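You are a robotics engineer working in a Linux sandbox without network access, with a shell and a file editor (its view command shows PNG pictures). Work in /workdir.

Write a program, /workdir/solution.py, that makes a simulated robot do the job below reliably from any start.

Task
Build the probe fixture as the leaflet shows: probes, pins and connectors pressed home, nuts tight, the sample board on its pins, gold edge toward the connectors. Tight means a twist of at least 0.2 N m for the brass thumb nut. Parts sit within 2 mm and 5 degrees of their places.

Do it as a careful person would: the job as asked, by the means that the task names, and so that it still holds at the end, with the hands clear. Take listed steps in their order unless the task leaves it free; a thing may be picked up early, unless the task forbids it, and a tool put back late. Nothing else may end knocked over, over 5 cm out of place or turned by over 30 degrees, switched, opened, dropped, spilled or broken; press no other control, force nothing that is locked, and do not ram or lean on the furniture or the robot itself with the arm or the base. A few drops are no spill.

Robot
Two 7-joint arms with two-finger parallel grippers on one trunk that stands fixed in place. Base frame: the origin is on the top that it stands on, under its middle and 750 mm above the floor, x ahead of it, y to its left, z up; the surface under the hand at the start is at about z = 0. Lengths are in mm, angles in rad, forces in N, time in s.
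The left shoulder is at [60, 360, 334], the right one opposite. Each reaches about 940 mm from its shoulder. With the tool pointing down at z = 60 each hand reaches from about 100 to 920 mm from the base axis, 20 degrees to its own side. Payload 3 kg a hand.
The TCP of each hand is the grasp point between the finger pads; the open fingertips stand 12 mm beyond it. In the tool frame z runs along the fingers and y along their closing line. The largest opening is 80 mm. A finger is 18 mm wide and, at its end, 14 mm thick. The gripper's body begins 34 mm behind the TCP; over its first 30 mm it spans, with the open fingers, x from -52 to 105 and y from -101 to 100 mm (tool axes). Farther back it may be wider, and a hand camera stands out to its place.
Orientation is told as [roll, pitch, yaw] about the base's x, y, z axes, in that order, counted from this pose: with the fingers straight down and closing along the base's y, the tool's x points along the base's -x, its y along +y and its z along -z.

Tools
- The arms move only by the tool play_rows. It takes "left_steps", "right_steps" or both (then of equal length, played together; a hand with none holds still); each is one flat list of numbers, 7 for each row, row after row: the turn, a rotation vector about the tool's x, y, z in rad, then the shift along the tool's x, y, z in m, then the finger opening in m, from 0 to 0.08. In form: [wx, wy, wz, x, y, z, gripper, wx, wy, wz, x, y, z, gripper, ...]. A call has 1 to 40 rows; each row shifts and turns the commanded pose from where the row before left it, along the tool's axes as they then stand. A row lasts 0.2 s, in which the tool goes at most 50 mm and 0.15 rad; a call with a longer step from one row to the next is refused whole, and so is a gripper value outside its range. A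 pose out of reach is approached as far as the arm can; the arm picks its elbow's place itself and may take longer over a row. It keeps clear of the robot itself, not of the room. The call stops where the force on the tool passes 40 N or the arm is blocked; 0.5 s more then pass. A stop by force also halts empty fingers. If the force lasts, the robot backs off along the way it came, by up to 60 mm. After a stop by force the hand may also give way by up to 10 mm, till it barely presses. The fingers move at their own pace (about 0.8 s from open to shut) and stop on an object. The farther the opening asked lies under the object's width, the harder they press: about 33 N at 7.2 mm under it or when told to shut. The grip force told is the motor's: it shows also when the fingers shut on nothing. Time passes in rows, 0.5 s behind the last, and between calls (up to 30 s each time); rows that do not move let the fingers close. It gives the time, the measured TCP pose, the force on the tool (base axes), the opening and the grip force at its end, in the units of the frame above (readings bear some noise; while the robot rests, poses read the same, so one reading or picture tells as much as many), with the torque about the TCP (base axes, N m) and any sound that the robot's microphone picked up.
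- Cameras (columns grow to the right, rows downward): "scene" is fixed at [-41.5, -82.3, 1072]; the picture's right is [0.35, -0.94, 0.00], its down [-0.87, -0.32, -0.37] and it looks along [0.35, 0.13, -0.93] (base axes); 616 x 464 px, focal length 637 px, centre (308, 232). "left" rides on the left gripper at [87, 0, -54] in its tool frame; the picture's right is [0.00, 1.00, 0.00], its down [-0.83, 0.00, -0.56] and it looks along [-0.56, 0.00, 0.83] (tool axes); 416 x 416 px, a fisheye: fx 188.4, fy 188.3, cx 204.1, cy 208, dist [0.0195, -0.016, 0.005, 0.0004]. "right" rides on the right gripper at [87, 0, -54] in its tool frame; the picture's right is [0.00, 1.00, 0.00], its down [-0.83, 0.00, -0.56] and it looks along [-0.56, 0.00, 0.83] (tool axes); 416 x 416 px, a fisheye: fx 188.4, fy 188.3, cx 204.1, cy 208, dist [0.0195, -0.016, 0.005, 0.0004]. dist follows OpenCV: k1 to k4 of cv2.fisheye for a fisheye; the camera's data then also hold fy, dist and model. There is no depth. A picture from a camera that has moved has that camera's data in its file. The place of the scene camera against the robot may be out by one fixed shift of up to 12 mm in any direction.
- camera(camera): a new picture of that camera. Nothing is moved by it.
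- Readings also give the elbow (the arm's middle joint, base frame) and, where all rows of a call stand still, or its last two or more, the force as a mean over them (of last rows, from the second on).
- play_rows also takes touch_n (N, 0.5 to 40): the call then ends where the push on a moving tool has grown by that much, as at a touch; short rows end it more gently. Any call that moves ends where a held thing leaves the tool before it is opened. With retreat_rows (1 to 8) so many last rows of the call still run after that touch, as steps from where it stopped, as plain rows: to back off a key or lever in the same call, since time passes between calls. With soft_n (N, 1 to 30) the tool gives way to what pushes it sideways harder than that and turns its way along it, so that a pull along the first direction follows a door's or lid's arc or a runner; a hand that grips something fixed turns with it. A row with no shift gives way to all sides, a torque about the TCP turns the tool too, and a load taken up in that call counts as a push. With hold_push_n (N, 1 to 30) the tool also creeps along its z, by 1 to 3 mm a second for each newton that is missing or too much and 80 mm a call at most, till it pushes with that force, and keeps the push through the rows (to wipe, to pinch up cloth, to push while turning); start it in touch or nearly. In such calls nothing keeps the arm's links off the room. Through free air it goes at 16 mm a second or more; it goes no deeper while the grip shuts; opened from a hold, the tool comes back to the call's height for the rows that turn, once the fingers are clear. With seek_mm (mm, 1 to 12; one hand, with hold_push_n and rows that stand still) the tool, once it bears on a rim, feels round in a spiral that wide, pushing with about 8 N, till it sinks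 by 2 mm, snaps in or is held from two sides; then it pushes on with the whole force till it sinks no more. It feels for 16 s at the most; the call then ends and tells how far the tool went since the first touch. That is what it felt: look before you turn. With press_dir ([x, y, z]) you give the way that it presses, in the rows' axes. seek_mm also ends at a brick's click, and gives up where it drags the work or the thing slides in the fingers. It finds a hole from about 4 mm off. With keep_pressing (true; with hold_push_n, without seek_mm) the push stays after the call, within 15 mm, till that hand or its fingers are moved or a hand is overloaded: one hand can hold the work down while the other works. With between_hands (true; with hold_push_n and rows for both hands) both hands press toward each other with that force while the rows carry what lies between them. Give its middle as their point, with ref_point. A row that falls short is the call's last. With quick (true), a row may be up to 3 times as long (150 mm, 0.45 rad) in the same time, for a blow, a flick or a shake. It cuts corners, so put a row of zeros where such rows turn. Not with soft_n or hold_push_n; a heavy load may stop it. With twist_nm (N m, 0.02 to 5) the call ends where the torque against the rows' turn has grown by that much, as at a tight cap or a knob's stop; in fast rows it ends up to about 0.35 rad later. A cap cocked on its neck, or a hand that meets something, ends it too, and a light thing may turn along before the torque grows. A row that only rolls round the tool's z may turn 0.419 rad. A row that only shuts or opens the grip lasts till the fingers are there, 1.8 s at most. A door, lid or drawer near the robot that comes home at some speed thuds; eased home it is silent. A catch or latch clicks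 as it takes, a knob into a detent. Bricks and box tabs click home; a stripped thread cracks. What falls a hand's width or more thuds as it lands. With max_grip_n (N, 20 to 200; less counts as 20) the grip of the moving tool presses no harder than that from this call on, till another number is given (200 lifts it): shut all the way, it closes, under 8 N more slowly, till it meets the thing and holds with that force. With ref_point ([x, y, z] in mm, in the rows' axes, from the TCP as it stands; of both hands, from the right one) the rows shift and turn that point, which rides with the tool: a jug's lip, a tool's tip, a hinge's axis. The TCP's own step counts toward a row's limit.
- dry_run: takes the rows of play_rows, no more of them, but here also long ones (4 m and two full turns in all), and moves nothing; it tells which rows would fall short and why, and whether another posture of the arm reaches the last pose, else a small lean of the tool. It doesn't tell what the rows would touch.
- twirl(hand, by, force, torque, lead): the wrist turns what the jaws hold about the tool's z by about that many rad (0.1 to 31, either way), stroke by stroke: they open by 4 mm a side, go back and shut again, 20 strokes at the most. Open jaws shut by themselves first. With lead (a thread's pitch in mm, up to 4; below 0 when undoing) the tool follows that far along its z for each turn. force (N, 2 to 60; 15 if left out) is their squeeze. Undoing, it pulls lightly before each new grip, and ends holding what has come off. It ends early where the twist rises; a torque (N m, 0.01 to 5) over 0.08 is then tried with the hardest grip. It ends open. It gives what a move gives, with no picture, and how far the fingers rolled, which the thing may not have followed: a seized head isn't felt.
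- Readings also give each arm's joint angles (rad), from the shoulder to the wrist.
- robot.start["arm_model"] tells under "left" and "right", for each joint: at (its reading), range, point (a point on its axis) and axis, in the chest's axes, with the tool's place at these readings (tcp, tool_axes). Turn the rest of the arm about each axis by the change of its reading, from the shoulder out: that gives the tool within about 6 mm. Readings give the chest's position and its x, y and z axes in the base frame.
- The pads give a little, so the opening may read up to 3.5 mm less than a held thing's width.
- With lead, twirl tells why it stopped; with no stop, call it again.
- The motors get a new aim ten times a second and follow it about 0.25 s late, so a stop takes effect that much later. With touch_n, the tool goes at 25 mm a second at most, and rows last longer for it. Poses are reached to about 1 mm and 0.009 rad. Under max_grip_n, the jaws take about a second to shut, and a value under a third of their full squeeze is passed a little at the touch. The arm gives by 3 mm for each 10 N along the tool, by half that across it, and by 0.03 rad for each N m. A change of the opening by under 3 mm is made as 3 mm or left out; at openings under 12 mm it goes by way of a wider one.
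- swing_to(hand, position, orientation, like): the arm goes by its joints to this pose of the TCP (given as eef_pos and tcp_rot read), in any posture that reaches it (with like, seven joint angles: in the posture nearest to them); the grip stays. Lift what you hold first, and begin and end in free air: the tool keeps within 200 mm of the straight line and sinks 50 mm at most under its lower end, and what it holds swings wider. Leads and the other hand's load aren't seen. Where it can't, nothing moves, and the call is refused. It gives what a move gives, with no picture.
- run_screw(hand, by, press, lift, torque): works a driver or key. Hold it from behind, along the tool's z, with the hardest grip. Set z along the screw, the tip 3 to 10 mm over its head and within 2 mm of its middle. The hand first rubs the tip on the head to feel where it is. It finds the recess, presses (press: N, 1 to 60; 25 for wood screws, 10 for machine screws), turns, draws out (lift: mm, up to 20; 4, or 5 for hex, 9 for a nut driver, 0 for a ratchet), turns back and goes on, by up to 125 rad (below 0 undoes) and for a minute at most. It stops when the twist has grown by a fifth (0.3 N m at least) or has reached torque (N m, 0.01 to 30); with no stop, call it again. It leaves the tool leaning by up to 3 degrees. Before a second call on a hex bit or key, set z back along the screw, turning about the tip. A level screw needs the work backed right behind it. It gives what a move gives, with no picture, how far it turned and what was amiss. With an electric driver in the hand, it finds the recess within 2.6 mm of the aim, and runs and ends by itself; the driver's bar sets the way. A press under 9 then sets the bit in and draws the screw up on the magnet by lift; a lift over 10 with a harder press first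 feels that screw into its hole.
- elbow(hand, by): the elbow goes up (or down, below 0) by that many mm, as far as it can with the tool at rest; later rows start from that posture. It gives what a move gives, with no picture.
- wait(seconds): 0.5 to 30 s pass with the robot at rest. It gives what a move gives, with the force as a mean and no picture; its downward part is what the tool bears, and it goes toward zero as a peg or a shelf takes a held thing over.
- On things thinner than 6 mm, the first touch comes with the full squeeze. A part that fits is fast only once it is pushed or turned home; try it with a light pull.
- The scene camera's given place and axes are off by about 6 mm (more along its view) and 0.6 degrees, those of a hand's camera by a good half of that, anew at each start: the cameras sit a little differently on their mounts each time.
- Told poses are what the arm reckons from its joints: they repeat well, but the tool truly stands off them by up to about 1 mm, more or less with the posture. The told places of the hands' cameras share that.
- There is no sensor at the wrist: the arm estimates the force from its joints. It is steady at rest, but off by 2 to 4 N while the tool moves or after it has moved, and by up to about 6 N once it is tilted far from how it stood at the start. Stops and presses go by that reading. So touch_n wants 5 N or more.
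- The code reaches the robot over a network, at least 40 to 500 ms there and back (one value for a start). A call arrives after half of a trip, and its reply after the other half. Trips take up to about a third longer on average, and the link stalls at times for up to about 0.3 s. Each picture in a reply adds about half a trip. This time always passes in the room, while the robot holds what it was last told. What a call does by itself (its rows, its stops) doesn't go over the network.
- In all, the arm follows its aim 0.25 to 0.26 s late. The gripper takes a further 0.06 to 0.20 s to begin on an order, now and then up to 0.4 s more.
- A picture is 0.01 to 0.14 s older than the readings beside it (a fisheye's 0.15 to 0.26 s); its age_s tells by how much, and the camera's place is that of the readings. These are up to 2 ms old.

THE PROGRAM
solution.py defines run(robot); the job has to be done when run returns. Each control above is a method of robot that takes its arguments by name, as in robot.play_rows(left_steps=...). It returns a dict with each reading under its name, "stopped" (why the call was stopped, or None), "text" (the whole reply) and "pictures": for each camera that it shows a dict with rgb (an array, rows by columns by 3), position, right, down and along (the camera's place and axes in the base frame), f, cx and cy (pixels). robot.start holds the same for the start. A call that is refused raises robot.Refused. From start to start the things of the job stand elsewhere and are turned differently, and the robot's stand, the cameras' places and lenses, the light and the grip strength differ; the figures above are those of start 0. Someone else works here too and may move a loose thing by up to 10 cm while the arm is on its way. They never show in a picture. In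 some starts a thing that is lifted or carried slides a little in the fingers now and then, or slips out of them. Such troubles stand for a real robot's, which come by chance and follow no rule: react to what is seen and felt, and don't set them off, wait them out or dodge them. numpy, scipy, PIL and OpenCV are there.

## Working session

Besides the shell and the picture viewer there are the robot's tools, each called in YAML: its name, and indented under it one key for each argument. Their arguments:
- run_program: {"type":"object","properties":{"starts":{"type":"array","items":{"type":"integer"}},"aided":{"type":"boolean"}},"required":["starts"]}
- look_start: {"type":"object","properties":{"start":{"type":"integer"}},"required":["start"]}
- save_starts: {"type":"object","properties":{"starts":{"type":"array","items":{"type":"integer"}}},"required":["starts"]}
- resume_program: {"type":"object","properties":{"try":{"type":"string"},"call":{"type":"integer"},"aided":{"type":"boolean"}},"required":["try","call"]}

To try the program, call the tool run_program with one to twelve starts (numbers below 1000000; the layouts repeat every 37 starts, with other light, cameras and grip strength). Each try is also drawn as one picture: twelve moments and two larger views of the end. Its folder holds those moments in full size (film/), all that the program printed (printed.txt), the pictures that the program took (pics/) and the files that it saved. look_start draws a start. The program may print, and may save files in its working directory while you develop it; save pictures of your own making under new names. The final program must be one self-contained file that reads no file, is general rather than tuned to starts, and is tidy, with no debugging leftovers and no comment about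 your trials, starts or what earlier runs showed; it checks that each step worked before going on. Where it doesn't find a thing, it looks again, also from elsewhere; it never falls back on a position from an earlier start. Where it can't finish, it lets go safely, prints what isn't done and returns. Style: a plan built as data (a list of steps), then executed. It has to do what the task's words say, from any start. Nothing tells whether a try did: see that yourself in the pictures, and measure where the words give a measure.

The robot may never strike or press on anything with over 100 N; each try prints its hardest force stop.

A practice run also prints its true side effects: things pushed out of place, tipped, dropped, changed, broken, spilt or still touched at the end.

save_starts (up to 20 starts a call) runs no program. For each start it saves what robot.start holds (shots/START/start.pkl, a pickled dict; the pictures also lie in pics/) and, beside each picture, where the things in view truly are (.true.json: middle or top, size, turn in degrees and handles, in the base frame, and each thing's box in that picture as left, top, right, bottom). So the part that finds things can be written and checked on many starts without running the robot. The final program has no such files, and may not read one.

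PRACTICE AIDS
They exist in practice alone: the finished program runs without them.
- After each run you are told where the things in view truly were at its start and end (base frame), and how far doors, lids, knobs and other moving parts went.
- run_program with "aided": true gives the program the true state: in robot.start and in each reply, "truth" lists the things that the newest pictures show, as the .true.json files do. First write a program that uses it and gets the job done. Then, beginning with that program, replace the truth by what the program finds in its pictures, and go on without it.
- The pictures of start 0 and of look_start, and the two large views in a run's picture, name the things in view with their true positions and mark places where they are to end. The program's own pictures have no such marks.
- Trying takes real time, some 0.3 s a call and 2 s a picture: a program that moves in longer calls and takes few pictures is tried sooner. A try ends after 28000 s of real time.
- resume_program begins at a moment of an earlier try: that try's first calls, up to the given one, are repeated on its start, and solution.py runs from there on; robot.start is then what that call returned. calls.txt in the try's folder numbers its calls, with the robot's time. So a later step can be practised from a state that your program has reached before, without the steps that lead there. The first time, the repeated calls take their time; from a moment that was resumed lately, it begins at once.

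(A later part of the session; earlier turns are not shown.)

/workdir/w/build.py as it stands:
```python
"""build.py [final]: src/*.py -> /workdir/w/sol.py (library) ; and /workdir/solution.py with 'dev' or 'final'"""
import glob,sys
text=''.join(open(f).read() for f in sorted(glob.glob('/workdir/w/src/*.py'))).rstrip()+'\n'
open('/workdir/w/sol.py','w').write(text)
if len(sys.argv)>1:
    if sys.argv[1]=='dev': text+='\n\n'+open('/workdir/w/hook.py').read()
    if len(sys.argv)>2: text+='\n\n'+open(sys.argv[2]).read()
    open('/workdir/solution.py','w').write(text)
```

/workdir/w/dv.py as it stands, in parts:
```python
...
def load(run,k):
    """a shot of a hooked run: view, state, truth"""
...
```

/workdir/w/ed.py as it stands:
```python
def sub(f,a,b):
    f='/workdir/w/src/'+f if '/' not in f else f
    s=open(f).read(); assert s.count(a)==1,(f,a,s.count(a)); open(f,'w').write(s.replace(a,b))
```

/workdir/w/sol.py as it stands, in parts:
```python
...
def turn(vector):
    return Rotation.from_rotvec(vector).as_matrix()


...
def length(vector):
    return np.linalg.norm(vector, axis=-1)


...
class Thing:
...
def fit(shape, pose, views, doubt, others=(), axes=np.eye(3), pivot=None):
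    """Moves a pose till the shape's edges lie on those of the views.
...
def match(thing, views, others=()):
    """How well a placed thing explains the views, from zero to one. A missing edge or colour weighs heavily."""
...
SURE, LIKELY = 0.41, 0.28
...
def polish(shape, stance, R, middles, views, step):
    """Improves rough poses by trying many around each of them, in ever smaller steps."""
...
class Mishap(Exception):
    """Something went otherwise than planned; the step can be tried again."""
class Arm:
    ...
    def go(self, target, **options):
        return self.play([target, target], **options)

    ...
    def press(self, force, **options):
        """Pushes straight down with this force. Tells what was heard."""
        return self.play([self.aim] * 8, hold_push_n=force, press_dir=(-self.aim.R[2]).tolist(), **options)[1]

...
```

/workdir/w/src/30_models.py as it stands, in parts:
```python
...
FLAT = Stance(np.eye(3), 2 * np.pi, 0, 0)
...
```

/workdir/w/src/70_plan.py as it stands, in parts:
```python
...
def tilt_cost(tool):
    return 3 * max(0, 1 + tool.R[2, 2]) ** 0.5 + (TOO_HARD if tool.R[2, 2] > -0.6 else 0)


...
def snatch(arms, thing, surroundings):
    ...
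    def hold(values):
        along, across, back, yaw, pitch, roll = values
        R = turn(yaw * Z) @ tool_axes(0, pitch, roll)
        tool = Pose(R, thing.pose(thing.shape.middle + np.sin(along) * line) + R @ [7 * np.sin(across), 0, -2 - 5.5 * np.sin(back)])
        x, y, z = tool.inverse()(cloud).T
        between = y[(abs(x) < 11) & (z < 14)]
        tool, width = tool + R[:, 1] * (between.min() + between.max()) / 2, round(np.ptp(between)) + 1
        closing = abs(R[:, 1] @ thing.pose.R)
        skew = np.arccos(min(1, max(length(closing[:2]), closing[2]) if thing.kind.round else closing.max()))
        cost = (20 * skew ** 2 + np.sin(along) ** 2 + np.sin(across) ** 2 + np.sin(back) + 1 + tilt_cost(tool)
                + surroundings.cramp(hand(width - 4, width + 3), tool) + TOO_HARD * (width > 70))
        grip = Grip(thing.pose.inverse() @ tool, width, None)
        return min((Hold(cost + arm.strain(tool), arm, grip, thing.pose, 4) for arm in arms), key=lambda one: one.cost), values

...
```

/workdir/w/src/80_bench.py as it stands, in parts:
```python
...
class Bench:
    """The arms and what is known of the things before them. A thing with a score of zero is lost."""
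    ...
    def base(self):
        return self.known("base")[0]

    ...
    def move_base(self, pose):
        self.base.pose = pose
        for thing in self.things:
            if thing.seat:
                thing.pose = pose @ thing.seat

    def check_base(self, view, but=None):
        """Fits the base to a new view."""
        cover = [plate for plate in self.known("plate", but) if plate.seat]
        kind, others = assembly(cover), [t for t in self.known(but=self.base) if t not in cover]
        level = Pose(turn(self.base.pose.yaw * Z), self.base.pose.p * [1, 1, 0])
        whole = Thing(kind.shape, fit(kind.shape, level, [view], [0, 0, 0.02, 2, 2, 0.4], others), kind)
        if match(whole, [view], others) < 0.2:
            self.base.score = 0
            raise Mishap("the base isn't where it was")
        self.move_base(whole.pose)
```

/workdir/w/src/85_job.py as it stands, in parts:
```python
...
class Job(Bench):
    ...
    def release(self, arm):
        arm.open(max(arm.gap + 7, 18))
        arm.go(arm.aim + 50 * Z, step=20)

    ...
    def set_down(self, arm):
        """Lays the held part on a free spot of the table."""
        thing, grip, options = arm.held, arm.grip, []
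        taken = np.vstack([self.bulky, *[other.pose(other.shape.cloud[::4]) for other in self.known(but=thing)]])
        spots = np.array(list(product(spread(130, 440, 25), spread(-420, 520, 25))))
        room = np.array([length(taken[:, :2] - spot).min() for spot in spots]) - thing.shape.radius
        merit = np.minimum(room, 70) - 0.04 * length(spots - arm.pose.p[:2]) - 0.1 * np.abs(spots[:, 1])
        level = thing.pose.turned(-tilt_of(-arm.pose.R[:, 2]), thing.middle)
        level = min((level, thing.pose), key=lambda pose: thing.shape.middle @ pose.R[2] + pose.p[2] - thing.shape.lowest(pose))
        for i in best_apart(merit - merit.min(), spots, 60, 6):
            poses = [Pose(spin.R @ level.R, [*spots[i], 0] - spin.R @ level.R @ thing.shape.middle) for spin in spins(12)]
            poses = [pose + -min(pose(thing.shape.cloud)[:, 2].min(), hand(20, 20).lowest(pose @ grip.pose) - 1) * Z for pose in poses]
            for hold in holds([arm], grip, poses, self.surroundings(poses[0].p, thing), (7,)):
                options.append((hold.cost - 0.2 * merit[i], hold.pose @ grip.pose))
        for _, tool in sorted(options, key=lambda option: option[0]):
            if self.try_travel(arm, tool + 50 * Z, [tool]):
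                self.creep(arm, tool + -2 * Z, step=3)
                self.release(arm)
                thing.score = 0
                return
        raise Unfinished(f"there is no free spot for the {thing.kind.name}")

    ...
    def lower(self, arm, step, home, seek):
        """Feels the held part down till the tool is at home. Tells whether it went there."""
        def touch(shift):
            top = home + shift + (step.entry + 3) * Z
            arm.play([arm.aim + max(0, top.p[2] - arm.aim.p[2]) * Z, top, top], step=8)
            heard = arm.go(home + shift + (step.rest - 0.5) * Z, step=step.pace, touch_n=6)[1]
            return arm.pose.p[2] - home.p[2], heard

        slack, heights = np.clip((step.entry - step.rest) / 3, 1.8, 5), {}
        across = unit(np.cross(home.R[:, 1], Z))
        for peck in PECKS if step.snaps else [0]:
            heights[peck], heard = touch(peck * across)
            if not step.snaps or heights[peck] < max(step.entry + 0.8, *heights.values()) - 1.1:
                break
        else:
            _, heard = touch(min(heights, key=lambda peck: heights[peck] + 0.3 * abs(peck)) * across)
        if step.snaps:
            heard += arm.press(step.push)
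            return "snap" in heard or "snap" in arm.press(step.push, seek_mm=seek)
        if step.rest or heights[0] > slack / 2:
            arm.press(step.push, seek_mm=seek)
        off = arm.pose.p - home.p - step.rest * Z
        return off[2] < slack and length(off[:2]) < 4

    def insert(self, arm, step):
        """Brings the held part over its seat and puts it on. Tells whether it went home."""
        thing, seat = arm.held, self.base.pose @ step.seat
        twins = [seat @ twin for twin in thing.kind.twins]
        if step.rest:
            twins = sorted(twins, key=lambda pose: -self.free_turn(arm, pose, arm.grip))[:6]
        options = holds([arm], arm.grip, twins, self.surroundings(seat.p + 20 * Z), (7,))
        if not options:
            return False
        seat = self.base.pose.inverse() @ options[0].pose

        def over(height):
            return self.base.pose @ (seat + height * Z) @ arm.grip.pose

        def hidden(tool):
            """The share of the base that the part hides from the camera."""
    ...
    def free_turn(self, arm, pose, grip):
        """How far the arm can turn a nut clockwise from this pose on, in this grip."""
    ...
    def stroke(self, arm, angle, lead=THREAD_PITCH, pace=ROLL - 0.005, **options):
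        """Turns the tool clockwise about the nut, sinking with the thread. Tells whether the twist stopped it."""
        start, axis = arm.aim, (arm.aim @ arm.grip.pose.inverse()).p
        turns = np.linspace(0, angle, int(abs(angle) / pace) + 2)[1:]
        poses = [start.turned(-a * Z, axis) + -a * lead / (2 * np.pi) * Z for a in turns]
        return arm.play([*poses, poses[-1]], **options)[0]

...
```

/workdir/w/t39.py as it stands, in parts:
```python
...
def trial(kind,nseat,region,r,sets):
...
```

View /workdir/runs/023_start0/film.png

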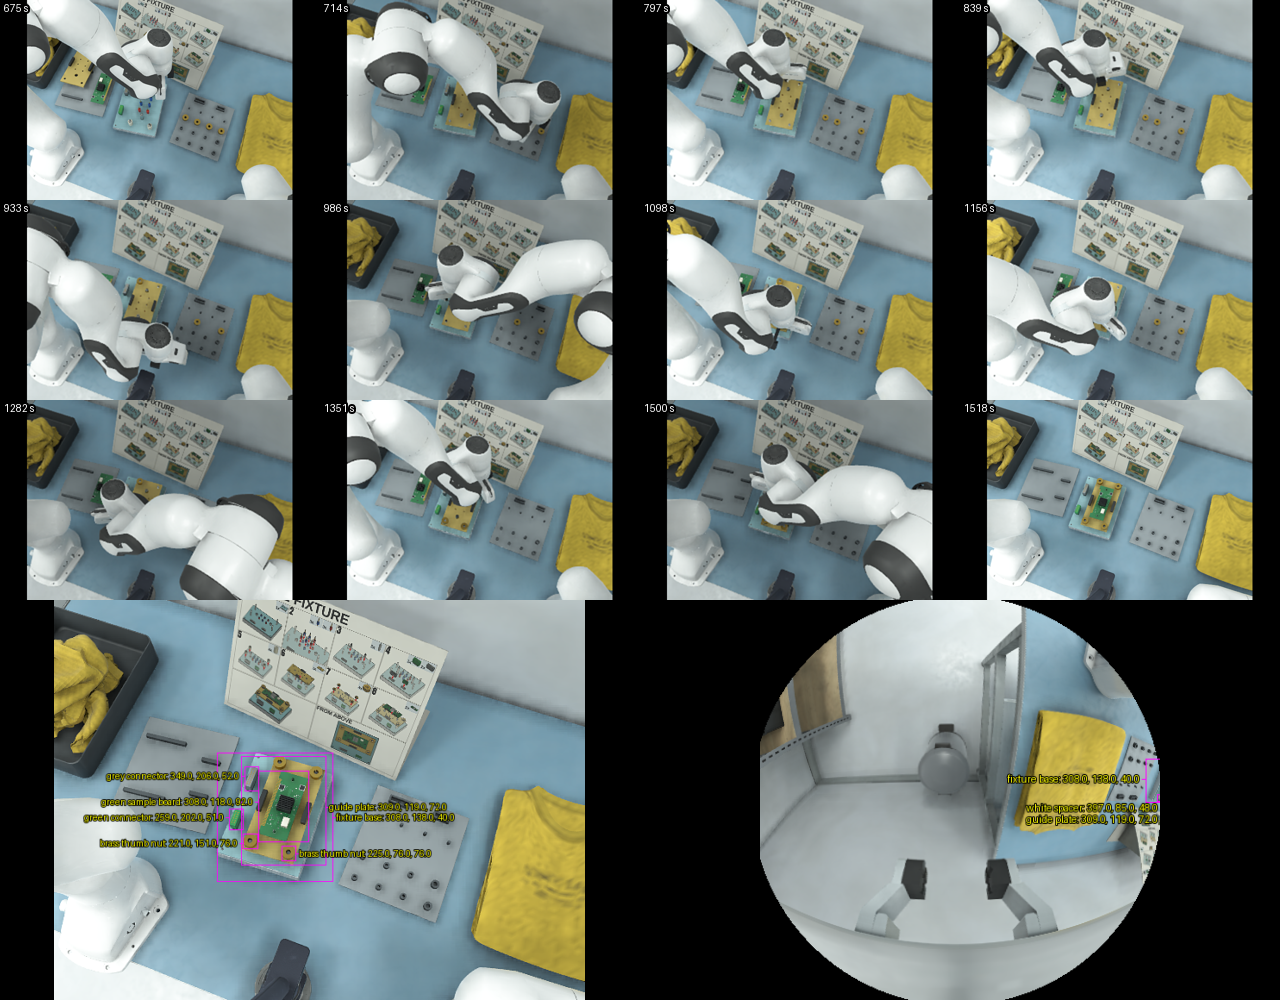

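```bash
cd /workdir/w; cat > e.py <<'E'
from ed import sub
sub('85_job.py','''(step.rest - 0.5) * Z''','''(step.rest - 1.5) * Z''')
sub('85_job.py','''        if step.rest or heights[0] > slack / 2:
            arm.press(step.push, seek_mm=seek)
        off = arm.pose.p - home.p - step.rest * Z
        return off[2] < slack and length(off[:2]) < 4
''','''        if heights[0] > step.rest + slack / 2:
            arm.press(step.push, seek_mm=seek)
        if arm.pose.p[2] - home.p[2] > step.rest + slack or length((arm.pose.p - home.p)[:2]) > seek + 2:
            return False
        return not step.rest or self.catch_thread(arm)

    def catch_thread(self, arm):
        """Gives the held nut its first turn. Tells whether it then withstands a light pull."""
        self.stroke(arm, self.free_turn(arm, arm.held.pose, arm.grip))
        return arm.go(arm.aim + 5 * Z, step=1, touch_n=6)[0]
''')
sub('85_job.py','''        if step.rest:
            self.stroke(arm, self.free_turn(arm, thing.pose, arm.grip))
        self.release(arm)
''','''        self.release(arm)
''')
sub('80_bench.py','''        whole = Thing(kind.shape, fit(kind.shape, level, [view], [0, 0, 0.02, 2, 2, 0.4], others), kind)
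        if match(whole, [view], others) < 0.2:
            self.base.score = 0
            raise Mishap("the base isn't where it was")
        self.move_base(whole.pose)
''','''        tried = []
        for step in (0, 3, 8):
            rough = polish(kind.shape, FLAT, level.R[None], level(kind.shape.middle)[None], [view], step)[0] if step else level
            pose = fit(kind.shape, rough, [view], [0, 0, 0.02, 2, 2, 0.4], others)
            tried.append((match(Thing(kind.shape, pose, kind), [view], others), pose))
            if tried[-1][0] > SURE:
                break
        score, pose = max(tried, key=lambda trial: trial[0])
        if score < 0.23:
            self.base.score = 0
            raise Mishap("the base isn't where it was")
        self.move_base(pose)
''')
sub('70_plan.py','''np.sin(back) + 1 + tilt_cost(tool)''','''np.sin(back) + width / 12 + tilt_cost(tool)''')
E
python3 e.py; python3 build.py; cat > t44.py <<'E'
from dv import *
import time
for run,k in [('023_start0',13),('023_start0',14),('023_start0',18),('023_start0',23),('019_start1',51),('019_start1',66),('019_start1',30)]:
  for d in ([0,0,0],[4,3,0],[-8,5,0],[20,0,0]):
    s=load(run,k); b=Bench.__new__(Bench); b.things=s.things; p0=b.base.pose; b.move_base(p0+d); t=time.time()
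    try: b.check_base(s.view); r=f'{np.round(b.base.pose.p,1).tolist()} {np.degrees(b.base.pose.yaw):.1f}'
    except Mishap: r='lost'
    print(run,k,d,r,f'{time.time()-t:.1f}s')
E
OMP_NUM_THREADS=1 python3 t44.py
```

```text
023_start0 13 [0, 0, 0] [312.1, 133.0, 0.9] -173.4 0.2s
023_start0 13 [4, 3, 0] [312.1, 132.9, 0.9] -173.2 0.2s
023_start0 13 [-8, 5, 0] [312.1, 132.9, 0.8] -173.4 0.2s
023_start0 13 [20, 0, 0] [312.0, 132.9, 0.9] -173.1 0.3s
023_start0 14 [0, 0, 0] [311.2, 133.9, 1.0] -173.8 0.2s
023_start0 14 [4, 3, 0] [311.5, 133.9, 0.9] -173.7 0.2s
023_start0 14 [-8, 5, 0] [311.2, 133.8, 0.9] -173.9 0.2s
023_start0 14 [20, 0, 0] [312.3, 133.2, 0.3] -172.5 0.3s
023_start0 18 [0, 0, 0] [308.2, 136.4, 0.7] -175.3 0.2s
023_start0 18 [4, 3, 0] [308.3, 136.2, 0.4] -174.6 0.2s
023_start0 18 [-8, 5, 0] [308.2, 136.3, 0.5] -175.5 0.2s
023_start0 18 [20, 0, 0] [308.2, 136.3, 0.6] -175.4 0.4s
023_start0 23 [0, 0, 0] [307.3, 138.4, 1.0] -176.8 0.1s
023_start0 23 [4, 3, 0] [311.4, 138.8, 0.1] -176.6 0.2s
023_start0 23 [-8, 5, 0] [307.2, 138.5, 0.8] -176.7 0.2s
023_start0 23 [20, 0, 0] lost 0.2s
019_start1 51 [0, 0, 0] [315.5, 164.7, -0.5] -90.0 0.1s
019_start1 51 [4, 3, 0] [315.5, 164.7, -0.5] -90.0 0.2s
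019_start1 51 [-8, 5, 0] [315.5, 164.8, -0.5] -90.0 0.3s
019_start1 51 [20, 0, 0] [315.5, 164.7, -0.5] -90.0 0.2s
019_start1 66 [0, 0, 0] [315.4, 165.0, 0.2] -90.0 0.1s
019_start1 66 [4, 3, 0] [315.3, 165.0, 0.2] -90.0 0.2s
019_start1 66 [-8, 5, 0] [315.4, 165.0, 0.1] -90.1 0.2s
019_start1 66 [20, 0, 0] [315.4, 165.0, 0.2] -90.0 0.2s
019_start1 30 [0, 0, 0] [314.9, 164.2, -0.1] -90.1 0.1s
019_start1 30 [4, 3, 0] [314.9, 164.2, -0.1] -90.1 0.1s
019_start1 30 [-8, 5, 0] [314.9, 164.2, -0.1] -90.1 0.1s
019_start1 30 [20, 0, 0] [314.9, 164.2, -0.1] -90.0 0.1s
```

```bash
cd /workdir/w; python3 build.py dev
```

```text
(no output)
```

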